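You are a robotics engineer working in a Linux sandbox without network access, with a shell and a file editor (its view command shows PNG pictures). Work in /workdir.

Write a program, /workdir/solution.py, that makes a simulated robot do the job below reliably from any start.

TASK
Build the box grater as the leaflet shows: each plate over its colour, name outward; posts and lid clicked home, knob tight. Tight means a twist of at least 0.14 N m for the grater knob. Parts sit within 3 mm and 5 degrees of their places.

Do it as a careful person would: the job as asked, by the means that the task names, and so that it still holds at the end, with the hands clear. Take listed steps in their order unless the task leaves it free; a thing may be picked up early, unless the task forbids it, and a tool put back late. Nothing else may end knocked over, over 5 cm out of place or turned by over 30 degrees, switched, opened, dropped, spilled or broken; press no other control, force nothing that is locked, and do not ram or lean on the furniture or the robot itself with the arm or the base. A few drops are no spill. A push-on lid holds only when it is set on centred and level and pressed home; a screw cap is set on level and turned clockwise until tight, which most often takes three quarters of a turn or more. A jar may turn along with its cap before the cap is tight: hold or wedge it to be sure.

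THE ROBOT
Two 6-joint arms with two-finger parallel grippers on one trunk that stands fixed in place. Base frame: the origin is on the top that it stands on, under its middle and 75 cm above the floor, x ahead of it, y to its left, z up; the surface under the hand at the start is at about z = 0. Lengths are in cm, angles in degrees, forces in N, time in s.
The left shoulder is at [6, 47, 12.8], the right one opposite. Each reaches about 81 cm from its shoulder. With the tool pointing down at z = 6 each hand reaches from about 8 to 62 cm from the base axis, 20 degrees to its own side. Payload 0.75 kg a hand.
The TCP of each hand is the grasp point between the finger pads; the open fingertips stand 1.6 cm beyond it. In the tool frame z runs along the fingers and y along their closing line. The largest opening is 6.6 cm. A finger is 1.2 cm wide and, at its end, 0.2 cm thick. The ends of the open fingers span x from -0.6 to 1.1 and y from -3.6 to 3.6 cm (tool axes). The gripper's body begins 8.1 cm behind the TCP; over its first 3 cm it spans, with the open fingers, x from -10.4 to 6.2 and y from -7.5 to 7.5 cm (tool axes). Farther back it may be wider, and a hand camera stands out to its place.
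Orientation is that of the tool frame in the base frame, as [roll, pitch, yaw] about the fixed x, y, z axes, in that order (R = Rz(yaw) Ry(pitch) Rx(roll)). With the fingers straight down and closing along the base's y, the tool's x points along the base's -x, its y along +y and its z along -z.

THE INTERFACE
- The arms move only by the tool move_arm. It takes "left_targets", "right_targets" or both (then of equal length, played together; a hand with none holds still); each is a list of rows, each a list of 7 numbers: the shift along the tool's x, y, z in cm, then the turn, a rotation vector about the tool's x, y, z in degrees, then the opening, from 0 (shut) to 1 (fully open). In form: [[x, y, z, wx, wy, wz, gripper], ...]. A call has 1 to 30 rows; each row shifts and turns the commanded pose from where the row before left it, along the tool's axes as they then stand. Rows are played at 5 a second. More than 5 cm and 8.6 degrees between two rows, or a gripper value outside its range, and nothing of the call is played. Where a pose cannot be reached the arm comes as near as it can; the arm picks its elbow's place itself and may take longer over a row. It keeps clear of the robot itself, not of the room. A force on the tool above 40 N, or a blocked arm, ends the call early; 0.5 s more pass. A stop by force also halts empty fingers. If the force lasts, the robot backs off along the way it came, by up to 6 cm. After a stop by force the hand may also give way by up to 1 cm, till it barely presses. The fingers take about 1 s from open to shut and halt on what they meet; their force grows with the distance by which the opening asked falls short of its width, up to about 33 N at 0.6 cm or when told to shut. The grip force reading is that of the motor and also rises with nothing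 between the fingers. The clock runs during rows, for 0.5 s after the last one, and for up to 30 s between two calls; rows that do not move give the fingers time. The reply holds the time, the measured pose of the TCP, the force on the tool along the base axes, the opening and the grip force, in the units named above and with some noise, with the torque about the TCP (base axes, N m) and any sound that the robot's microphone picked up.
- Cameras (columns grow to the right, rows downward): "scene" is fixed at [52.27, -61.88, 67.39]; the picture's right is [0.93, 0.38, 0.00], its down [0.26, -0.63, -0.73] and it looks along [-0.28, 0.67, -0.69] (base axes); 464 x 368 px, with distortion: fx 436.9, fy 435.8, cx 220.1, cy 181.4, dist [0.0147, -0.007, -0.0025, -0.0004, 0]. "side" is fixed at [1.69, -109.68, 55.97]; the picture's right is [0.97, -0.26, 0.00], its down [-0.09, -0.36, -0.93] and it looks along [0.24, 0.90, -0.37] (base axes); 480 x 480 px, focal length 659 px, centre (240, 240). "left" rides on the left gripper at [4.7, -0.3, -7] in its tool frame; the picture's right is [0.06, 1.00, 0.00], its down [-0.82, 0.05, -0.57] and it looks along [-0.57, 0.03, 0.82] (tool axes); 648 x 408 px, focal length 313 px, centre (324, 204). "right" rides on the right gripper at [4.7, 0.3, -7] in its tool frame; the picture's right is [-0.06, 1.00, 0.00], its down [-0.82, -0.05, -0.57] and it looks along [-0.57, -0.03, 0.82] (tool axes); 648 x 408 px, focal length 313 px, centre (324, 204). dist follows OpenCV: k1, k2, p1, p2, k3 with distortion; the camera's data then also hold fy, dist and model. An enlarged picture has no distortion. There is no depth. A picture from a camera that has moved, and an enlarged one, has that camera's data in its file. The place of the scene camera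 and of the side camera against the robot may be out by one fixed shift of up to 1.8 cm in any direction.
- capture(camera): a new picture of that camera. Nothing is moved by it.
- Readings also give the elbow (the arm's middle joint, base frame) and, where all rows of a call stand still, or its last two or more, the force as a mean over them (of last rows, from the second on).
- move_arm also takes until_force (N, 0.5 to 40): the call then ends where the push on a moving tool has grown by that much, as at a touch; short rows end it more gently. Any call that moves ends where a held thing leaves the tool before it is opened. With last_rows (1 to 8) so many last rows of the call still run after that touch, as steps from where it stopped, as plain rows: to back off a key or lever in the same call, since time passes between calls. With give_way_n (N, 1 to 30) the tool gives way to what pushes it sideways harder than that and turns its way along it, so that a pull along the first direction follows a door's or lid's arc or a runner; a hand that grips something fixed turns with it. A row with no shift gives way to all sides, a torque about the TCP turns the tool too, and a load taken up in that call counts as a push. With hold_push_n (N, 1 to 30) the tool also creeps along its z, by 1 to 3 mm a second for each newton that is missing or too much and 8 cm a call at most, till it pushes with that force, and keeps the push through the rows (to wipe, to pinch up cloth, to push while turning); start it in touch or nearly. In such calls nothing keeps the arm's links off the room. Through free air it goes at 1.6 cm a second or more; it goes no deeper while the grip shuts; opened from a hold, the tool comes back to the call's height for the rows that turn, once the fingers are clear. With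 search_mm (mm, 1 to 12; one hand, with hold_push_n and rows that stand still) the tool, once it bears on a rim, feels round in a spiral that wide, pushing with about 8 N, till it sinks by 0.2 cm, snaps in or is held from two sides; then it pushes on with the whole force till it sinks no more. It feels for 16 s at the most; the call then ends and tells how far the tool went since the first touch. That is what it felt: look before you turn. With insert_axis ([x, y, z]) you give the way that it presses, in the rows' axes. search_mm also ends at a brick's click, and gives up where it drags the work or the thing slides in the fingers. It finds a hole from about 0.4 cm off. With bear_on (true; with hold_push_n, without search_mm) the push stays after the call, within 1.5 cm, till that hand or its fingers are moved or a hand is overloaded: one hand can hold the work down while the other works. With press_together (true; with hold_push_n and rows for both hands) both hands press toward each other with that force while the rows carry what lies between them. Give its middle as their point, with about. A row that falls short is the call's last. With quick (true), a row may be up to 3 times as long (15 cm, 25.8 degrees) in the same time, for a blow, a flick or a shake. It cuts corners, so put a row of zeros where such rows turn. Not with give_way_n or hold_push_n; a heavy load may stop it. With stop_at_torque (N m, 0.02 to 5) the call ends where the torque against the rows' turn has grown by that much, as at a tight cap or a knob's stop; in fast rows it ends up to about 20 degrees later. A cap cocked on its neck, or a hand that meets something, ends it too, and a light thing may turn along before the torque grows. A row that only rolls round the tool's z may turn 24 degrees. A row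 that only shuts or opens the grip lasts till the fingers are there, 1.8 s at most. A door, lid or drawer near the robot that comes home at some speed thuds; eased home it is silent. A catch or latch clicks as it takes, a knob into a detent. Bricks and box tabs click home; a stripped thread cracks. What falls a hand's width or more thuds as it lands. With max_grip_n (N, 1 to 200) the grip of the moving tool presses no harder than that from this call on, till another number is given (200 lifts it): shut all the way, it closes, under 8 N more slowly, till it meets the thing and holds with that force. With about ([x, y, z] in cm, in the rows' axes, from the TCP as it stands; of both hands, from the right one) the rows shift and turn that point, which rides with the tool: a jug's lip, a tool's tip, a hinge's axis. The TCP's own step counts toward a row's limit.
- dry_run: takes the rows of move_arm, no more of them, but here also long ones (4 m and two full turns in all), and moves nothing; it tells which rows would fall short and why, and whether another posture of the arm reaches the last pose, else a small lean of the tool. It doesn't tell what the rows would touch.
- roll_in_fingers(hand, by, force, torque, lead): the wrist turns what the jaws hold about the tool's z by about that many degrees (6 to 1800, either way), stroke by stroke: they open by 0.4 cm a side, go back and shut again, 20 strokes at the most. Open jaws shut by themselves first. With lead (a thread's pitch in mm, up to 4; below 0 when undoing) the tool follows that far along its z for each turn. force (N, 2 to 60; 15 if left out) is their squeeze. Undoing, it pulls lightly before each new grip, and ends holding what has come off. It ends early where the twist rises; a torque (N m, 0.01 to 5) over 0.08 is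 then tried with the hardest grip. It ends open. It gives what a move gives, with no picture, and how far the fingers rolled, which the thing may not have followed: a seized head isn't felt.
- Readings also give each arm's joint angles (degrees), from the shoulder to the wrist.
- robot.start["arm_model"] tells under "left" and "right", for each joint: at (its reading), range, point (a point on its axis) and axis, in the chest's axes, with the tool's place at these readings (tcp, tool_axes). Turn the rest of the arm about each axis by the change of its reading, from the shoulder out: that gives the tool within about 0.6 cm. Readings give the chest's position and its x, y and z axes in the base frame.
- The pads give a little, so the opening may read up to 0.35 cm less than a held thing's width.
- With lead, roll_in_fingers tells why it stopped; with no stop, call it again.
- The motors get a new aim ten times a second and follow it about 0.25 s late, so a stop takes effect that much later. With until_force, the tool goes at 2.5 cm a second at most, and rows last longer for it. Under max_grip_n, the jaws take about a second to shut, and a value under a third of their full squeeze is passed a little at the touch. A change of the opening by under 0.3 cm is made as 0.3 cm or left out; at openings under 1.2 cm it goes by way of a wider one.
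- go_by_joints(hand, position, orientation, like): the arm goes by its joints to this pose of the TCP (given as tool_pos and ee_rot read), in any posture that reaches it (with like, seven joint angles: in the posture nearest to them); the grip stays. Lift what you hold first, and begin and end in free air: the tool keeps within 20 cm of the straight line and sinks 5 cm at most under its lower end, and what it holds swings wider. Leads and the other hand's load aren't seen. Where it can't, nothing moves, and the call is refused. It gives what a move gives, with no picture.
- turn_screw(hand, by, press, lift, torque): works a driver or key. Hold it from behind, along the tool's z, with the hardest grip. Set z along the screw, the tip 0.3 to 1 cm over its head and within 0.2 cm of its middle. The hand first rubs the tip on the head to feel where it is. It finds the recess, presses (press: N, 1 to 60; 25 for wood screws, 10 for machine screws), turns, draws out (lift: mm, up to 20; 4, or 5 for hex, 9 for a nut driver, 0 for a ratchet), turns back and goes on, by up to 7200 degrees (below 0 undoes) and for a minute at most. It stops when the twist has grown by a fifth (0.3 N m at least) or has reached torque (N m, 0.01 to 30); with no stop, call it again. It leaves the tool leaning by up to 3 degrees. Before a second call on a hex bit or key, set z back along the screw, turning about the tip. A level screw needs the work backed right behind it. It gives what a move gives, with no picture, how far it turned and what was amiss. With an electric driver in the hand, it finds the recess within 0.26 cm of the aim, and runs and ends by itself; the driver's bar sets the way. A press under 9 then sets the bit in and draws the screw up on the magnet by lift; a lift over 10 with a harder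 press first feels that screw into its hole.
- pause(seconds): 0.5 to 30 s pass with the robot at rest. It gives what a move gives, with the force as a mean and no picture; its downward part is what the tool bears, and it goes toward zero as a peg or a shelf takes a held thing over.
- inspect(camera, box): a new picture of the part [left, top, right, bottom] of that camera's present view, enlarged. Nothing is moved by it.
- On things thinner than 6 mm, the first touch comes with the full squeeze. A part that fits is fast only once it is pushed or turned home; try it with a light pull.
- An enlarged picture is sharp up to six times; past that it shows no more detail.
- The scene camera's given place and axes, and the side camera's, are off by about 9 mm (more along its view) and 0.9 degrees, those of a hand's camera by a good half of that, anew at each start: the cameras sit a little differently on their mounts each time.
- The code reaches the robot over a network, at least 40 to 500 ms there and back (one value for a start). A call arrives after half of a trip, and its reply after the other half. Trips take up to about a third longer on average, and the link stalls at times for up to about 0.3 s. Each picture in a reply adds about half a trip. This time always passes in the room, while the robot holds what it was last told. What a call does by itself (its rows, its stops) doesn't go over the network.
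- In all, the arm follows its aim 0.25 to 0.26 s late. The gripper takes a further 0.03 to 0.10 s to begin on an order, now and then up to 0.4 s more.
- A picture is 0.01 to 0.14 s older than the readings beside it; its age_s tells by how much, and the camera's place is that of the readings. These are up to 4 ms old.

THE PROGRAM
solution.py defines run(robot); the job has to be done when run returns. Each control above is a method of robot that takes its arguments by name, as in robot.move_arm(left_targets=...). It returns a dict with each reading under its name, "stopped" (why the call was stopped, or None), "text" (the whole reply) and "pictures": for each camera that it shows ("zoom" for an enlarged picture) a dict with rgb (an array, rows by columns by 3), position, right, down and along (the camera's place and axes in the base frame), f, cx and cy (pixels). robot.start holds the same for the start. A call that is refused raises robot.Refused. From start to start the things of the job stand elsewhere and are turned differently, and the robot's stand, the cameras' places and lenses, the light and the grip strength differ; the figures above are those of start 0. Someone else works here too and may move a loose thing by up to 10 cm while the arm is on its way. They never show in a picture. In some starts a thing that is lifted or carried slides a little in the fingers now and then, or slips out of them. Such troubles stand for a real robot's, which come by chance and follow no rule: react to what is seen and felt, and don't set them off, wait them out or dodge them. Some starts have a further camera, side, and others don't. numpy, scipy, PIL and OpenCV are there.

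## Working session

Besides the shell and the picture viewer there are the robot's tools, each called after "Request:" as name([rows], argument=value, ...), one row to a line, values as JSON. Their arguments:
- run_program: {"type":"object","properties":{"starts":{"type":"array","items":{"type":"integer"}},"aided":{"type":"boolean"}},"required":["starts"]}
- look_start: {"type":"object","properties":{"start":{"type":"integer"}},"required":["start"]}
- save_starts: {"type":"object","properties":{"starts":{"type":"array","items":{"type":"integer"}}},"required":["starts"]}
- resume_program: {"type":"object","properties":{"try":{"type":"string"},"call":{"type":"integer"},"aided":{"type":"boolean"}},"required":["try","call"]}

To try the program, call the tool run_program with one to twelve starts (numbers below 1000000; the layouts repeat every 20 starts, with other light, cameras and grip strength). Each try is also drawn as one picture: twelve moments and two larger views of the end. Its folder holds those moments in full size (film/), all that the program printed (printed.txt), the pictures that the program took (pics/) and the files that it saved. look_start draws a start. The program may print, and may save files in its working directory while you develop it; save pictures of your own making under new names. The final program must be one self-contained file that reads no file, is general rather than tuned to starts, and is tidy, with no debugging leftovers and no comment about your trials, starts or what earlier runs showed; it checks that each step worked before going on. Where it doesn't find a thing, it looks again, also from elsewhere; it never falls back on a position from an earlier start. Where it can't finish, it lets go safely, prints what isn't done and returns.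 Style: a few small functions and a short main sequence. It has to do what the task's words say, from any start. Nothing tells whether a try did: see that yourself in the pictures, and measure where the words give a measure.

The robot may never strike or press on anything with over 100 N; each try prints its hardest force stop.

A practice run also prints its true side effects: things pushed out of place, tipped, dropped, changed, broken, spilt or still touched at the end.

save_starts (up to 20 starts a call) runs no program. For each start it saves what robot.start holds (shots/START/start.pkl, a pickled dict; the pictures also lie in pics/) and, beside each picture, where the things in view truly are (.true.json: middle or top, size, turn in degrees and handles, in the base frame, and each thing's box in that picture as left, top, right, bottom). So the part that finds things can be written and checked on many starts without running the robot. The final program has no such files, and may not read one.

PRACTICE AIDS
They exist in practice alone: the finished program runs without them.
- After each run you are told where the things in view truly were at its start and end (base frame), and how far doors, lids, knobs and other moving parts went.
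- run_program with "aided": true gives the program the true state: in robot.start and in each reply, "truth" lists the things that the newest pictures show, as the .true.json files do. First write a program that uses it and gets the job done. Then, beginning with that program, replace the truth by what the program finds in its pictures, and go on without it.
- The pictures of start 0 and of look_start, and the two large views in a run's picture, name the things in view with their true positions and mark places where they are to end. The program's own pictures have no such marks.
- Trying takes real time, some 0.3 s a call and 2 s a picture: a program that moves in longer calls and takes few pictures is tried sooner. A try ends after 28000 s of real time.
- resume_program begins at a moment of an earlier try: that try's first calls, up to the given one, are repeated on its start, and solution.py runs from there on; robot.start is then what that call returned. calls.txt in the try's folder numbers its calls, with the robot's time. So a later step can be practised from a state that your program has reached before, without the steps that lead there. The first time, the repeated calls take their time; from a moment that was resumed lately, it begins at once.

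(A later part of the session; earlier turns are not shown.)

```bash
cd /workdir; ls; ls src dev; wc -l src/* dev/*.py; cat src/a_geometry.py src/b_parts.py
```

```text
dev
pics
runs
shots
solution.py
src
start0
dev:
__pycache__
err.pkl
job.py
kin.py
lib.py
m1.png
m2.png
meas.py
mont.py
mot.py
plot.py
s1_1.pkl
t1.py
t10.py
t11.py
t2.py
t3.py
t4.py
t5.py
t6.py
t7.py
t8.py
t9.py
tab.py
vis.py

src:
a_geometry.py
b_parts.py
c_vision.py
d_arms.py
  129 src/a_geometry.py
  135 src/b_parts.py
  151 src/c_vision.py
  283 src/d_arms.py
   64 dev/job.py
   40 dev/kin.py
   82 dev/lib.py
   29 dev/meas.py
   12 dev/mont.py
  223 dev/mot.py
    9 dev/plot.py
    8 dev/t1.py
   14 dev/t10.py
   14 dev/t11.py
    9 dev/t2.py
   31 dev/t3.py
   16 dev/t4.py
   21 dev/t5.py
   13 dev/t6.py
   47 dev/t7.py
   19 dev/t8.py
   29 dev/t9.py
    9 dev/tab.py
  121 dev/vis.py
 1508 total
"""Builds the box grater in the leaflet's order: posts, plates, lid, knob.

The hand cameras find each part by matching a model of its edges. One hand carries the part
while the other looks at it over its place; it is then eased in, pressed home and checked.
Lengths are in cm, angles in degrees, forces in N; poses are 4 x 4 matrices.
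"""
from collections import namedtuple
from itertools import product

import cv2
import numpy as np
from numpy.linalg import inv, norm
from scipy.optimize import least_squares
from scipy.spatial import ConvexHull
from scipy.spatial.transform import Rotation


class Trouble(Exception):
    """A step did not go as meant."""


# ---------------------------------------------------------------- geometry

ZERO = np.zeros(3)
DOWN = np.array([0, 0, -1.0])


def rot(turn):
    return cv2.Rodrigues(np.radians(np.asarray(turn, float)))[0]


def pose(shift=ZERO, turn=ZERO):
    T = np.eye(4)
    T[:3, :3], T[:3, 3] = rot(turn), shift
    return T


def unpose(T):
    """The shift and the rotation vector of a pose, as six numbers."""
    return np.concatenate([T[:3, 3], np.degrees(cv2.Rodrigues(T[:3, :3])[0][:, 0])])


def spin(angle, shift=ZERO):
    return pose(shift, [0, 0, angle])


def lift(T, height):
    return pose([0, 0, height]) @ T


def back(T, distance):
    return T @ pose([0, 0, -distance])


def flat(T):
    """The pose set level on the table."""
    return spin(np.degrees(np.arctan2(T[1, 0] - T[0, 1], T[0, 0] + T[1, 1])), [*T[:2, 3], 0])


def hand(point, azimuth, tilt):
    """A tool pose at a point: fingers down, the hand leaning by tilt toward its camera's azimuth."""
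    return spin(azimuth, point) @ pose(turn=[0, tilt, 0]) @ np.diag([1, -1, -1, 1])


def apply(T, points):
    return np.asarray(points, float) @ T[:3, :3].T + T[:3, 3]


def lattice(xs, ys, zs):
    return np.array(list(product(xs, ys, zs)), float)


def between(A, B, n):
    step = unpose(inv(A) @ B)
    return [A @ pose(step[:3] * f, step[3:] * f) for f in np.arange(1, n + 1) / n]


def doubt(spread, at=np.eye(4)):
    """The covariance of a small motion with these spreads along and about the axes of a frame."""
    R = at[:3, :3]
    A = np.block([[R, np.radians(np.cross(at[:3, 3], R.T).T)], [0 * R, R]])
    return A @ np.diag(np.square(spread)) @ A.T


# A solid is convex: an array of planes, all of them negative inside it.

def block(hx, hy, z0, z1, x=0, y=0):
    return np.array([[1, 0, 0, -x - hx], [-1, 0, 0, x - hx], [0, 1, 0, -y - hy],
                     [0, -1, 0, y - hy], [0, 0, 1, -z1], [0, 0, -1, z0]], float)


def drum(radius, z0, z1):
    sides = [[np.cos(a), np.sin(a), 0, -.96 * radius] for a in np.arange(12) * np.pi / 6]
    return np.array(sides + [[0, 0, 1, -z1], [0, 0, -1, z0]])


def hull(points):
    return np.unique(ConvexHull(points).equations.round(6), axis=0)


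def placed(solids, T):
    return [planes @ inv(T) for planes in solids]


def hidden(points, eye, solids, grow=-.01):
    """Which points a solid hides from the eye."""
    out = np.zeros(len(points), bool)
    for planes in solids:
        slope = (eye - points) @ planes[:, :3].T + 1e-9
        cut = (grow - points @ planes[:, :3].T - planes[:, 3]) / slope
        out |= np.where(slope < 0, cut, 0).max(1).clip(0) < np.where(slope > 0, cut, 1).min(1).clip(None, 1)
    return out


def room(balls, solids):
    """The least distance of balls (x, y, z, radius) from solids."""
    planes, starts = np.concatenate(solids), np.cumsum([0] + [len(s) for s in solids[:-1]])
    return (np.maximum.reduceat(balls[:, :3] @ planes[:, :3].T + planes[:, 3], starts, 1) - balls[:, 3:]).min()


def apart(a, b):
    """The least distance between two sets of balls."""
    return (norm(a[:, None, :3] - b[:, :3], axis=2) - a[:, None, 3] - b[:, 3]).min()


def moved(balls, T):
    return np.column_stack([apply(T, balls[:, :3]), balls[:, 3]])


# ---------------------------------------------------------------- the parts

def loop(points):
    return list(zip(points, np.roll(points, -1, 0)))


def rect(hx, hy, z, x=0, y=0):
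    return loop([(x - hx, y - hy, z), (x + hx, y - hy, z), (x + hx, y + hy, z), (x - hx, y + hy, z)])


def ring(radius, z, n=16):
    return loop([apply(spin(360 * k / n), [1.013 * radius, 0, z]) for k in range(n)])


def uprights(edges, z):
    return [(a, (a[0], a[1], z)) for a, _ in edges]


def fourfold(edges):
    return [apply(spin(90 * k), edge) for k in range(4) for edge in edges]


class Shape:
    """Edges to look for, solids that hide them, round stretches on the z axis, and solids to keep clear of."""

    def __init__(self, edges, solids, bulk, drums=(), piece=2.0):
        cuts = [np.linspace(a, b, int(np.ceil(norm(b - a) / piece)) + 1) for a, b in np.array(edges, float)]
        self.edges = np.array([pair for cut in cuts for pair in zip(cut, cut[1:])])
        self.solids, self.bulk, self.drums = solids + [drum(*d) for d in drums], bulk, drums

    def outline(self, eye):
        """The edges, with the flanks that the round stretches show to the eye."""
        far, azimuth = np.hypot(*eye[:2]), np.degrees(np.arctan2(eye[1], eye[0]))
        flanks = [apply(spin(azimuth + side * np.degrees(np.arccos(r / far))), [(r, 0, z), (r, 0, (z0 + z1) / 2)])
                  for r, z0, z1 in self.drums if r < far for side in (-1, 1) for z in (z0, z1)]
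        return np.array([*self.edges, *flanks])

    def plus(self, other, T):
        """This shape with another one standing on it."""
        drums = [*self.drums, *[(r, z0 + T[2, 3], z1 + T[2, 3]) for r, z0, z1 in other.drums]]
        return Shape([*self.edges, *apply(T, other.edges)], self.solids + placed(other.solids, T),
                     self.bulk + placed(other.bulk, T), drums)


RIB = [(.9, -.3, 16), (.5, -.3, 16), (.5, .3, 16), (.9, .3, 16), (.9, .9, 16), (.3, .9, 16)]
BASE = Shape(rect(6.6, 6.6, 2.95) + rect(3.02, 3.02, 2.95)
             + fourfold(rect(.94, .94, 2.95, 4.5, 4.5) + [rect(.65, 2.8, 3.02, 5.96)[k] for k in (0, 2, 3)]
                        + [((6.6, y, 2.9), (6.6, y, .4)) for y in (-2.8, 2.8, 6.58)]),
             [block(6.58, 6.58, 0, 2.95)], [block(6.6, 6.6, 0, 3)])
POST = Shape(fourfold([((.88, .88, 0), (.88, .88, 16)), ((.88, -.88, .04), (.88, .88, .04)), *zip(RIB, RIB[1:])]
                      + [((.9, y, 1.6), (.9, y, 16)) for y in (-.3, .3)]),
             [block(.5, .5, 0, 16), block(.87, .87, .05, 1.6)]
             + [block(.28, .28, 0, 16, x, y) for x, y in product((-.59, .59), repeat=2)],
             [block(.9, .9, 0, 16)], piece=1.6)
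PLATE = Shape(rect(.57, 3.22, 12.97) + uprights(rect(.57, 3.22, 12.97), 10.85) + rect(.58, 3.22, 10.83)[1::2]
              + rect(.18, 3.93, .02) + uprights(rect(.18, 3.93, .02), 12.9)
              + rect(.18, .33, 12.95, 0, -3.6) + rect(.18, .33, 12.95, 0, 3.6),
              [block(.56, 3.2, 10.85, 12.95), block(.17, 3.92, .03, 12.9)], [block(.6, 3.95, 0, 13)], piece=1.6)
LID = Shape(rect(5.77, 5.77, 1.28) + rect(5.79, 5.79, .02) + uprights(rect(5.78, 5.78, 1.28), 0)
            + ring(1.3, 1.32) + ring(1.3, 2.97) + ring(1.17, 3.1) + ring(.34, 4.3, 8),
            [block(5.75, 5.75, .03, 1.26)], [block(5.8, 5.8, 0, 1.3), block(1.3, 1.3, 1.3, 4.3)],
            [(1.3, 1.3, 2.95), (.4, 3.1, 4.25)])
KNOB = Shape(ring(.55, 0, 8) + ring(1.3, .02) + ring(1.3, 1.25) + ring(2.35, 1.9) + ring(2.35, 3.35) + ring(1.85, 3.8),
             [drum(1.85, 2, 3.78)], [block(2.4, 2.4, 0, 3.8)], [(1.3, .03, 1.25), (2.35, 1.93, 3.33)])
POST_SLOTS = [pose([0, y, .8]) for y in (7.5, 2.5, -2.5, -7.5)]
POST_RACK = Shape(rect(2, 10, 2.8), [block(1.95, 9.95, 0, 2.75)], [])
for slot in POST_SLOTS:
    POST_RACK = POST_RACK.plus(POST, slot)

SIDES = ['blue', 'yellow', 'red', 'orange']     # the base's colours, anticlockwise from its x axis
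Grasp = namedtuple('Grasp', 'T width')


class Part:
    """A thing to find and handle. T is its pose, or None while that is unknown; held, its pose in the hand.

    marks: points on it with their colour; rests: ways in which it may stand; turns: its symmetries;
    grasps: holds that can put it in place; spares: holds that can only pass it on; body: points that fill it.
    """

    def __init__(self, name, shape, marks, rests, turns=(0,), grasps=(), spares=(), body=(ZERO,), girth=1.4):
        self.name, self.shape, self.marks, self.rests = name, shape, marks, rests
        self.turns, self.grasps, self.spares = [spin(a) for a in turns], list(grasps), list(spares)
        self.balls = np.column_stack([body, np.full(len(body), girth)])
        self.middle, self.T, self.held = np.mean(body, 0), None, None


def grasps(height, width, azimuths, tilts):
    return [Grasp(hand([0, 0, height], a, t), width) for t in tilts for a in azimuths]


def turned(T, azimuths):
    return [spin(a) @ T for a in azimuths]


def new_base():
    marks = [(apply(spin(90 * k), lattice([5.6, 6.3], [-2, 0, 2], [3])), colour) for k, colour in enumerate(SIDES)]
    marks.append((np.concatenate([apply(spin(90 * k), lattice([4.2], [-3.3, -2, 0, 2], [3])) for k in range(4)]), 'dark'))
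    walls = [Grasp(spin(90 * k) @ hand([4.8, 0, 3], a, 0), 3.6) for k in range(4) for a in (90, 270)]
    return Part('base', BASE, marks, turned(pose(), range(0, 360, 6)), grasps=walls,
                body=lattice([-6, 6], [-6, 6], [0, 3]))


def new_post_rack():
    return Part('post rack', POST_RACK, [(lattice([-1.5, 1.5], [-9, -5, 0, 5, 9], [2.8]), 'grey')],
                turned(pose(), range(-30, 31, 3)), body=lattice([0], [-8, 8], [2, 16]))


def new_post(T):
    post = Part('post', POST, [(lattice([0], [0], range(1, 16, 2)), 'grey')], [], range(0, 360, 90),
                grasps(5.5, 1.8, range(0, 360, 90), (55, 50, 60)), body=lattice([0], [0], range(1, 16, 2)))
    post.T = T
    return post


def new_plate(colour):
    marks = [(lattice([0], [-3, -1.5, 0, 1.5, 3], [12.8]), colour), (lattice([0], [-3.5, 3.5], [7, 9, 11]), colour)]
    return Part(colour + ' plate', PLATE, marks, turned(pose([0, 0, .8]), range(150, 211, 5)),
                grasps=grasps(12, 1.2, (270, 90), (10, 15, 20, 25, 30, 0)),
                body=lattice([0], [-2.8, 0, 2.8], [1, 3.7, 6.5, 9.2, 12]))


def new_lid():
    spots = [-4.8, -1.6, 1.6, 4.8]
    return Part('lid', LID, [(lattice(spots, spots, [1.3]), 'dark')], turned(pose([0, 0, .6]), range(0, 90, 4)),
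                range(0, 360, 90), grasps(3.05, 2.6, range(0, 360, 15), (45, 35, 25)), body=lattice(spots, spots, [.7]))


def new_knob():
    return Part('knob', KNOB, [(lattice([-1.3, 0, 1.3], [-1.3, 0, 1.3], [2.6]), 'green')],
                [pose([0, 0, .4]), pose([0, 0, 4.2], [180, 0, 0])], range(0, 360, 20),
                grasps(3, 4.7, range(0, 360, 30), (45, 30, 0)), grasps(-.3, 2.6, range(0, 360, 30), (180,)),
                body=lattice([0], [0], [1.5, 2.3]), girth=2.4)
```

```bash
cd /workdir; cat src/c_vision.py
```

```text
# ---------------------------------------------------------------- vision

HUES = {'blue': (216, 20, .42), 'yellow': (52, 10, .5), 'red': (358, 14, .4),
        'orange': (26, 10, .62), 'green': (105, 28, .45)}     # hue, its width, least saturation
Fit = namedtuple('Fit', 'T cov share count')


class View:
    """A picture with its camera's pose C and the solids of the hands that may be in it."""

    def __init__(self, picture, C, screens):
        self.rgb, self.f, self.C, self.screens = picture['rgb'], picture['f'], C, screens
        self.centre = np.array([picture['cx'], picture['cy']]) - .5
        self.size = np.array(self.rgb.shape[1::-1])
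        self.even = np.sqrt(self.rgb.astype(np.float32) + 4)

    def pixel(self, points):
        x = (points - self.C[:3, 3]) @ self.C[:3, :3]
        return x[..., :2] / np.maximum(x[..., 2:], .5) * self.f + self.centre

    def inside(self, u):
        return ((u > 2) & (u < self.size - 3)).all(-1)

    def read(self, layer, u, *depth):
        column, row = np.moveaxis(np.rint(u).clip(0, self.size - 1).astype(int), -1, 0)
        return layer[(row, column, *depth)] * self.inside(u)

    def colour(self, name):
        """For each pixel, from 0 to 1, how well it has that colour."""
        soft = cv2.GaussianBlur(self.rgb, (0, 0), 1).astype(np.float32) / 255
        H, S, V = np.moveaxis(cv2.cvtColor(soft, cv2.COLOR_RGB2HSV), -1, 0)
        if name == 'dark':
            return np.clip(1.8 - 3 * V, 0, 1)
        if name == 'grey':
            return np.clip(2 - 5 * S, 0, 1) * np.clip(6 * V - .3, 0, 1)
        hue, width, least = HUES[name]
        return (np.exp(-(((H - hue + 180) % 360 - 180) / width) ** 4)
                * np.clip((S - least) * 8 + .5, 0, 1) * np.clip(6.4 * V - .5, 0, 1))

    def lines(self):
        """For six directions, how much better than its surroundings each pixel lies on such an edge."""
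        dy, dx = np.gradient(cv2.GaussianBlur(self.even, (0, 0), 1), axis=(0, 1))
        across = np.stack([norm(dy * np.cos(a) - dx * np.sin(a), axis=2) for a in np.arange(6) * np.pi / 6], -1)
        edge = np.maximum(across - np.roll(across, 3, 2), 0).astype(np.float32) ** 2
        near = cv2.GaussianBlur(cv2.dilate(edge / (edge + .06), np.ones((3, 3))), (0, 0), 1.2)
        return near - .6 * cv2.GaussianBlur(near, (0, 0), 12)

    def unscreened(self):
        u = lattice(range(4, self.size[0], 8), range(4, self.size[1], 8), [0])[:, :2]
        rays = apply(self.C, 60 * np.column_stack([(u - self.centre) / self.f, np.ones(len(u))]))
        free = ~hidden(rays, self.C[:3, 3], self.screens).reshape(-1, len(range(4, self.size[1], 8))).T
        return cv2.resize(free.astype(np.float32), tuple(self.size.tolist()))


def visible(shape, view, T, others=()):
    """The shape's pieces of edge that the view shows."""
    eye = apply(inv(T), view.C[:3, 3])
    edges = shape.outline(eye)
    u = view.pixel(apply(T, edges))
    edges = edges[view.inside(u).all(1) & (norm(u[:, 1] - u[:, 0], axis=1) > 3)]
    for f in (.15, .85):
        points = edges[:, 0] * f + edges[:, 1] * (1 - f)
        edges = edges[~hidden(points, eye, shape.solids) & ~hidden(apply(T, points), view.C[:3, 3], [*others, *view.screens])]
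    return edges


def trace(shape, view, T, cov, others, keep=6):
    """For each visible piece of edge: how a motion shifts it, and offsets, strengths and noise of edges near it."""
    edges = visible(shape, view, T, others)
    if not len(edges):
        return np.zeros((0, 6)), np.zeros((0, keep)), np.zeros((0, keep)), np.zeros(0)
    middle = edges.mean(1)
    ray = middle - apply(inv(T), view.C[:3, 3])
    normal = np.cross(edges[:, 1] - edges[:, 0], ray)
    normal /= norm(normal, axis=1, keepdims=True)
    J, pixel = np.column_stack([normal, np.radians(np.cross(middle, normal))]), norm(ray, axis=1) / view.f
    reach = 3 * np.sqrt((J @ cov * J).sum(1)) + .08 + 2 * pixel
    step = max(.7 * pixel.mean(), reach.max() / 60)
    offsets = np.arange(-reach.max() - 4 * step, reach.max() + 4 * step, step)
    along = np.linspace(edges[:, 0], edges[:, 1], 11, axis=1)[:, 1:-1]
    u = view.pixel(apply(T, along[:, :, None] + offsets[:, None] * normal[:, None, None])).astype(np.float32)
    blur = max(.8, .8 * step / pixel.mean(), .015 / pixel.mean())
    strip = cv2.remap(cv2.GaussianBlur(view.even, (0, 0), blur), u.reshape(-1, len(offsets), 2), None,
                      cv2.INTER_LINEAR, borderMode=cv2.BORDER_REPLICATE).reshape(len(edges), 9, -1, 3).mean(1)
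    slope = norm(strip[:, 2:] - strip[:, :-2], axis=2) * blur * pixel.mean() / step
    a, b, c, offsets = slope[:, :-2], slope[:, 1:-1], slope[:, 2:], offsets[2:-2]
    strength = b ** 2 / (b ** 2 + .09) * np.sqrt(b / (b + .6)) * ((b > a) & (b >= c) & (abs(offsets) < reach[:, None]))
    peak = offsets + step * np.clip(.5 * (a - c) / np.minimum(a - 2 * b + c, -1e-6), -1, 1)
    best = np.argsort(-strength, 1)[:, :keep]
    return J, np.take_along_axis(peak, best, 1), np.take_along_axis(strength, best, 1), np.maximum(.03, .7 * pixel)


def fit(shape, views, T, cov, others=(), scales=(1, .25, .06, 0)):
    """The pose near T at which the shape's edges lie on those of the views, and the share of them that do."""
    rng, x, weight = np.random.default_rng(0), np.zeros(6), inv(cov)
    for scale in scales:
        here, search = T @ pose(x[:3], x[3:]), cov * scale ** 2
        J, peak, strength, noise = map(np.concatenate, zip(*[trace(shape, v, here, search, others) for v in views]))
        if len(J) < 8:
            return Fit(T, cov, 0, len(J))
        spread = np.sqrt((J @ search * J).sum(1))

        def agree(moves, width):
            return strength * np.exp(-.5 * ((peak - (moves @ J.T)[..., None]) / width[:, None]) ** 2)

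        def score(moves, width):
            return agree(moves, width).max(2).sum(1) - .25 * ((moves + x) @ weight * (moves + x)).sum(1)

        moves = np.vstack([np.zeros(6), rng.multivariate_normal(np.zeros(6), 1.3 * search, int(4000 * scale))])
        moves = moves[np.r_[0, np.argsort(-score(moves, np.hypot(noise, .15 * spread)))[:60]]]
        for blur in (.2, .15, .1, .07, .05, .03, .02, .01, 0, 0):
            width = np.hypot(noise, blur * spread)
            pull = agree(moves, 1.5 * width) ** 2
            pull /= (pull.sum(2, keepdims=True) + .02) * 2 * width[:, None] ** 2
            covs = inv((pull.sum(2)[:, None] * J.T) @ J + weight)
            moves = np.einsum('mjk,mk->mj', covs, (pull * peak).sum(2) @ J - weight @ x)
        best = score(moves, np.hypot(1.5 * noise, .05 * spread)).argmax()
        x = unpose(pose(x[:3], x[3:]) @ pose(moves[best, :3], moves[best, 3:]))
    share = (agree(moves[best], 1.5 * noise).max(1) > .2).mean()
    return Fit(T @ pose(x[:3], x[3:]), covs[best], share, len(J))


def tint(part, view, T):
    """How well the picture has the part's colours where the pose puts them."""
    return np.mean([view.read(view.colour(name), view.pixel(apply(T, points))).mean() for points, name in part.marks])


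def guesses(part, view, spot, count=6):
    """The likeliest resting poses of the part around a spot, by its colours and edges."""
    shifts = lattice(np.arange(-12, 12.1, .5), np.arange(-12, 12.1, .5), [0]) + [*spot[:2], 0]
    free, scores = view.unscreened(), []
    lines = view.lines() * free[..., None]
    layers = [cv2.GaussianBlur(view.colour(name), (0, 0), 1.5) * free for _, name in part.marks]
    for rest in part.rests:
        eye = apply(inv(rest), view.C[:3, 3] - shifts.mean(0))
        edges = part.shape.outline(eye)
        edges = edges[~hidden(edges.mean(1), eye, part.shape.solids)]
        edges = edges[np.linspace(0, len(edges) - 1, 60).astype(int)]
        a, b = (view.pixel(apply(rest, edges[:, k]) + shifts[:, None]) for k in (0, 1))
        direction = np.rint(np.arctan2(*(b - a).T[::-1]).T * 6 / np.pi).astype(int) % 6
        colours = [view.read(layer, view.pixel(apply(rest, points) + shifts[:, None])).mean(1)
                   for layer, (points, _) in zip(layers, part.marks)]
        scores.append(2 * view.read(lines, (a + b) / 2, direction).mean(1) + np.mean(colours, 0))
    scores, probes, found = np.array(scores), np.vstack([ZERO, 2 * part.middle]), []
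    for k, n in zip(*np.unravel_index(np.argsort(-scores, None)[:3000], scores.shape)):
        T = pose(shifts[n]) @ part.rests[k]
        if len(found) < count and all(norm(apply(T, probes) - apply(other, probes)) > 2 for other in found):
            found.append(T)
    return found
```

```bash
cd /workdir; cat src/d_arms.py
```

```text
# ---------------------------------------------------------------- the arms

LIMITS = np.array([[-20, 75.5], [-45, 70], [22, 140], [-175, 175], [8, 126], [-175, 175]])
STIFFNESS = np.array([1.3, 4.28, 4.06, 1.09, 1.6, .44])     # of the joints, N m a degree
DRAG = np.array([.3, .19, .18, .08, .07, .31])              # the lead, in degrees, that overcomes their friction
FINGER = [(.3, .8, .9), (.7, -1, 1.2), (1.2, -3.5, 1.8), (1.4, -6.2, 2.2)]
PALM = [(x, y, -10.3, 2.8) for x in (3.6, -.5) for y in (-5, 0, 5)] + [
    (-4.5, 0, -10.5, 3.2), (-7.8, 0, -11, 3.4), (4.7, 0, -7.5, 1.3), (0, 0, -15, 4.5), (0, 0, -20, 4.5)]


def hand_balls(gap):
    return np.array([(0, side * (gap / 2 + y), z, r) for side in (-1, 1) for y, z, r in FINGER] + PALM)


def hand_solids(gap):
    sections = (1.6, -.7, .8, .3), (-3, -1.5, 1.8, 1.8), (-6.5, -2, 2.6, 3.4)
    fingers = [hull([(x, side * (gap / 2 + .2 + y), z) for z, *xs, thick in sections for x in xs for y in (0, thick)])
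               for side in (-1, 1)]
    return fingers + [block(3.3, 7.5, -14, -8.3, .7), block(4.5, 3, -14, -8.1, -6), block(4, 4, -24, -12)]


def camera_pose(picture):
    T = pose(picture['position'])
    T[:3, :3] = Rotation.from_matrix(np.column_stack([picture[k] for k in ('right', 'down', 'along')])).as_matrix()
    return T


def slack(q):
    """How far, in degrees, joint angles keep from where the arm stops being useful."""
    return -99 if q is None else (np.minimum(q - LIMITS[:, 0], LIMITS[:, 1] - q) * [2, 1, 1, 1, 1, 1]).min()


class Arm:
    """One arm. Its joints are soft, so the motors are aimed beyond them to bear weight, friction and pushes."""

    def __init__(self, robot, side):
        self.robot, self.side, self.sign = robot, side, 1 if side == 'right' else -1
        self.shoulder = np.array([6, -47 * self.sign, 12.8])
        self.zero, self.bias, self.push = np.zeros(6), np.zeros(6), ZERO
        self.jaw, self.part, self.mate, self.aim, self.clicked = 1.0, None, None, None, False
        self.take(robot.start)
        self.mount = self.given_mount = inv(self.T) @ camera_pose(robot.start['pictures'][side])

    def links(self, q):
        """The poses of the elbow, the wrist and the tool."""
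        elbow = spin(self.sign * q[0], self.shoulder) @ pose(turn=[0, q[1], 0]) @ pose([5.95, 0, 30], [0, q[2], 0])
        wrist = elbow @ spin(self.sign * q[3], [0, 0, 30]) @ pose(turn=[0, q[4], 0])
        return elbow, wrist, wrist @ spin(self.sign * q[5], [0, 0, 19.98])

    def tool(self, q):
        return self.links(q)[2]

    def joints(self, T):
        """The joint angles for a pose of the tool, or None."""
        x, y, z = T[:3, 3] - 19.98 * T[:3, 2] - self.shoulder
        upper, crook = np.hypot(5.95, 30), np.arctan2(5.95, 30)
        cosine = (x * x + y * y + z * z - upper ** 2 - 900) / (60 * upper)
        if abs(cosine) > 1:
            return None
        bend = np.arccos(cosine)
        rise = np.arctan2(np.hypot(x, y), z) - np.arctan2(30 * np.sin(bend), upper + 30 * cosine)
        q = np.degrees([np.arctan2(y, x), rise - crook, bend + crook])
        M = (rot([0, 0, q[0]]) @ rot([0, q[1] + q[2], 0])).T @ T[:3, :3]
        wrist = np.arctan2([M[1, 2], np.hypot(M[0, 2], M[1, 2]), M[2, 1]], [M[0, 2], M[2, 2], -M[2, 0]])
        return np.concatenate([q, np.degrees(wrist)]) * [self.sign, 1, 1, self.sign, 1, self.sign]

    def sag(self, q, force=ZERO, tip=ZERO):
        """How far the motors' aims must lie beyond the joints to bear the arm and push with the tip."""
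        def energy(q):
            elbow, wrist, T = self.links(q)
            return 4.87 * elbow[2, 3] + 8.03 * wrist[2, 3] + 52.2 * T[2, 2] - 6.3 * T[2, 0] + apply(T, tip) @ force
        return np.array([energy(q + d) - energy(q - d) for d in .05 * np.eye(6)]) * 5.73 / STIFFNESS

    def take(self, reply):
        T = pose(reply[self.side + '_tool_pos'])
        T[:3, :3] = Rotation.from_euler('xyz', reply[self.side + '_ee_rot'], degrees=True).as_matrix()
        q = self.joints(T)
        self.read = np.delete(reply[self.side + '_joint angles'], 2) if q is None else q
        self.gap, self.twist = reply[self.side + '_opening'], reply[self.side + '_torque'][2]
        self.clicked |= any(line.startswith('heard') and ('snap' in line or 'click' in line)
                            for line in reply['text'].split('\n'))

    @property
    def q(self):
        return self.read + self.zero

    @property
    def T(self):
        return self.tool(self.q)

    def balls(self, q, gap=None):
        """Balls that cover the hand, the arm and the load; with a gap, those of the empty hand so far open."""
        elbow, wrist, T = self.links(q)
        arm = np.r_[np.linspace(wrist[:3, 3], elbow[:3, 3], 6), np.linspace(elbow[:3, 3], self.shoulder, 6)]
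        load = [moved(self.part.balls, T @ self.part.held)] if self.part and not gap else []
        return np.vstack([moved(hand_balls(gap or max(self.gap, 6.6 * self.jaw)), T), np.c_[arm, [4] * 12], *load])

    def sync(self):
        """Gives the motors an aim that is known: the one that keeps the arm where it is."""
        aim = self.read + self.sag(self.read) + self.bias
        T = self.tool(aim)
        self.take(self.robot.go_by_joints(hand=self.side, position=T[:3, 3].tolist(), orientation=Rotation.from_matrix(
            T[:3, :3]).as_euler('xyz', degrees=True).tolist()))
        self.aim, self.push = aim, ZERO

    def play(self, rows):
        for k in range(0, len(rows), 30):
            reply = self.robot.move_arm(**{self.side + '_targets': [[*map(float, r), self.jaw] for r in rows[k:k + 30]]})
            self.take(reply)
            if reply['stopped']:
                self.aim = None
                raise Trouble(reply['stopped'])

    def follow(self, path, forces=None, tip=ZERO):
        """Goes through joint angles, a row each. With forces it ends pushing, else at rest."""
        if any(q is None for q in path):
            raise Trouble('out of reach')
        if self.aim is None:
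            self.sync()
        at, aims, rows = self.q, [self.aim], []
        for k, q in enumerate(path):
            way = np.sign(q - at) * (abs(q - at) > .04)
            at, sag = np.where(way, q, at), self.sag(q, ZERO if forces is None else forces[k], tip)
            calm = q - self.zero + self.bias + sag
            aims.append(calm + way * (DRAG + .46 * abs(sag)))
        aims += [aims[-1]] * 2 + [calm] * (forces is None)
        poses = [self.tool(q) for q in aims]
        for A, B in zip(poses, poses[1:]):
            step = unpose(inv(A) @ B)
            steps = [A, *between(A, B, int(max(norm(step[:3]) / 4.8, norm(step[3:]) / 8.4)) + 1)]
            rows += [unpose(inv(P) @ Q) for P, Q in zip(steps, steps[1:])]
        self.play(rows)
        self.aim, self.push = aims[-1], ZERO if forces is None else forces[-1]
        if forces is None:
            self.bias = self.bias + .25 * np.clip(path[-1] - self.q, -.5, .5) * abs(way)

    def line(self, T, pace=1.5):
        step = unpose(inv(self.T) @ T)
        self.follow([self.joints(P) for P in between(self.T, T, int(max(norm(step[:3]), norm(step[3:]) / 3) / pace) + 1)])

    def settle(self, T, tip=ZERO, within=(.12, .12, .12)):
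        """Goes to a pose and corrects until the tip is there."""
        for _ in range(8):
            self.line(T)
            if norm((apply(T, tip) - apply(self.T, tip)) / within) < 1:
                break

    def guide(self, steps, tip=ZERO):
        """Moves in contact. Each step is a pose, the force with which the tip pushes there, and a count of rows."""
        path, forces, at = [], [self.push], self.T
        for T, force, n in steps:
            path += [self.joints(P @ pose(-tip)) for P in between(at @ pose(tip), T @ pose(tip), n)]
            forces += list(np.linspace(forces[-1], force, n + 1)[1:])
            at = T
        self.follow(path, forces[1:], tip)

    def relax(self):
        self.guide([(self.T, ZERO, 3)])

    def roll(self, q, angle, force=ZERO):
        """Keeps the joints at q, but for the last one, which turns to that angle."""
        angles = np.linspace(self.q[5], angle, int(abs(angle - self.q[5]) / 8.2) + 2)[1:]
        self.follow([np.r_[q[:5], a] for a in angles], [force] * len(angles))

    def grip(self, gap):
        self.jaw = min(1.0, gap / 6.6)
        self.play([np.zeros(6)])

    def snap(self, points=None, margin=15):
        """A picture of the hand's camera, enlarged around the points if some are given."""
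        if points is None:
            picture = self.robot.capture(camera=self.side)['pictures'][self.side]
        else:
            x, middle = apply(inv(self.T @ self.mount), points), np.array([324, 204])
            u = x[:, :2] / np.maximum(x[:, 2:], 1) * 313 + middle
            half = middle * np.clip(max((np.ptp(u, axis=0) / 2 + margin) / middle), 1 / 6, 1)
            centre = np.clip((u.min(0) + u.max(0)) / 2, half, 2 * middle - half)
            box = [int(v) for v in (*(centre - half), *(centre + half))]
            picture = self.robot.inspect(camera=self.side, box=box)['pictures']['zoom']
        q = self.joints(camera_pose(picture) @ inv(self.given_mount))
        self.read = self.read if q is None else q
        return View(picture, self.T @ self.mount, [s for a in (self, self.mate) for s in placed(hand_solids(a.gap), a.T)])


class Cell:
    """Both arms, what is known to stand around them, and the ways between."""

    def __init__(self, robot):
        self.arms = self.left, self.right = Arm(robot, 'left'), Arm(robot, 'right')
        self.left.mate, self.right.mate = self.right, self.left
        self.room = [block(200, 200, -50, 0), block(5, 5, 0, 100, -1), block(200, 20, 0, 200, 0, 78.5)]
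        self.fixtures = [block(22, 45, 0, 17, 36, -5), block(20, 60, 0, 27, 70)]     # unseen yet
        self.grater, self.boards = new_base(), []
        self.parts = [self.grater]

    def obstacles(self, but=None):
        standing = [p for p in self.parts if p.T is not None and p is not but]
        return self.room + self.fixtures + [s for p in standing for s in placed(p.shape.bulk, p.T)]

    def screens(self, but=None):
        standing = [p for p in self.parts if p.T is not None and p is not but]
        return self.boards + [s for p in standing for s in placed(p.shape.solids, p.T)]

    def gauge(self, arm):
        """A function that tells how clear of everything the arm is at given joint angles."""
        solids, mate = self.obstacles(), arm.mate.balls(arm.mate.q)

        def clearance(q):
            balls = arm.balls(q)
            return min(room(balls, solids), apart(balls, mate) - 1)
        return clearance

    def route(self, arm, T):
        """Joint angles, close together, along a free way to the pose."""
        start, goal, clearance, rng = arm.q, arm.joints(T), self.gauge(arm), np.random.default_rng(1)
        if slack(goal) < 0 or clearance(goal) < -.3:
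            raise Trouble('no room for the hand')
        ends = [(q, clearance(q) - .3) for q in (start, goal)]

        def leg(a, b):
            return list(np.linspace(a, b, int((abs(a - b) * [1, 1, .8, .5, .5, .3]).max() / 1.5) + 2)[1:])

        def free(path, need):
            return all(clearance(q) >= min(need, *(c + need * abs(q - end).max() / 15 for end, c in ends))
                       for q in rng.permutation(path))

        def detour(q, need, k):
            P = arm.tool(q)
            for _ in range(20):
                shift = rng.normal(0, min(k / 3, 5), 3) + [0, 0, rng.uniform(0, min(3 + 2 * k, 18))]
                via = arm.joints(pose(shift) @ P @ pose([0, 0, -rng.uniform(0, min(k, 12))], rng.normal(0, k / 2, 3)))
                if slack(via) > 0 and free(leg(q, via), need):
                    return via
            return q

        for need in (2, 1, .4):
            outs, ins = [start], [goal]
            for k in range(1, 25):
                for a, b in [(a, ins[-1]) for a in outs] + [(outs[-1], b) for b in ins[:-1]]:
                    if free(leg(a, b), need):
                        return [start] + leg(start, a) + leg(a, b) + leg(b, goal)
                outs.append(detour(start, need, k))
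                ins.append(detour(goal, need, k))
        raise Trouble('no free way')

    def travel(self, arm, T):
        path = np.array(self.route(arm, T))
        poses = [arm.tool(q) for q in path]
        steps = np.array([unpose(inv(A) @ B) for A, B in zip(poses, poses[1:])])
        way = np.r_[0, np.cumsum(np.maximum(norm(steps[:, :3], axis=1), norm(steps[:, 3:], axis=1) / 2.2) + 1e-6)]
        rows = np.arange(1, int(way[-1] / 2.8) + 3)
        done = np.cumsum(np.minimum(3, np.minimum(rows, rows[::-1])))
        arm.follow(np.column_stack([np.interp(done / done[-1] * way[-1], way, angles) for angles in path.T]))

    def park(self, arm):
        T = hand([33, -31 * arm.sign, 31], 180 + 25 * arm.sign, 15)
        if norm(arm.T[:3, 3] - T[:3, 3]) > 2:
            self.travel(arm, T)

    def look(self, arm, points, azimuth, tilt, distance, at=None, margin=15):
        """Moves a camera as near as can be to that view of the points, and takes the picture."""
        arm.jaw, places = 1.0, []
        clearance, screens = self.gauge(arm), self.obstacles(at)[1:] + placed(hand_solids(arm.mate.gap), arm.mate.T)
        options = lattice(range(-70, 71, 10), range(-20, 21, 10), (-4, 0, 3, 6, 10))
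        for cost, (swing, lean, farther) in sorted(zip((abs(options) / [15, 12, 4]).sum(1), options.tolist())):
            if len(places) > 3 and cost > min(places)[0] + 1:
                break
            sight = apply(arm.mount, np.array([0, -.3, .954]) * (distance + farther))
            T = hand(points.mean(0), azimuth + swing, tilt + lean) @ pose(-sight)
            if slack(arm.joints(T)) > 3 and clearance(arm.joints(T)) > 2:
                places.append((cost + 12 * hidden(points, (T @ arm.mount)[:3, 3], screens, .1).mean(), len(places), T))
        if not places:
            raise Trouble('no place to look from')
        self.travel(arm, min(places)[2])
        return arm.snap(points, margin)

    def ease(self, arm, poses, gap, solids):
        """How comfortably, up to 2, the hand takes these poses among the solids; not at all below 0."""
        path = [arm.joints(T) for T in poses]
        reach = min(map(slack, path)) / 12
        return reach if reach < 0 else min(2, reach, *(room(arm.balls(q, gap), solids) + .3 for q in path))
```

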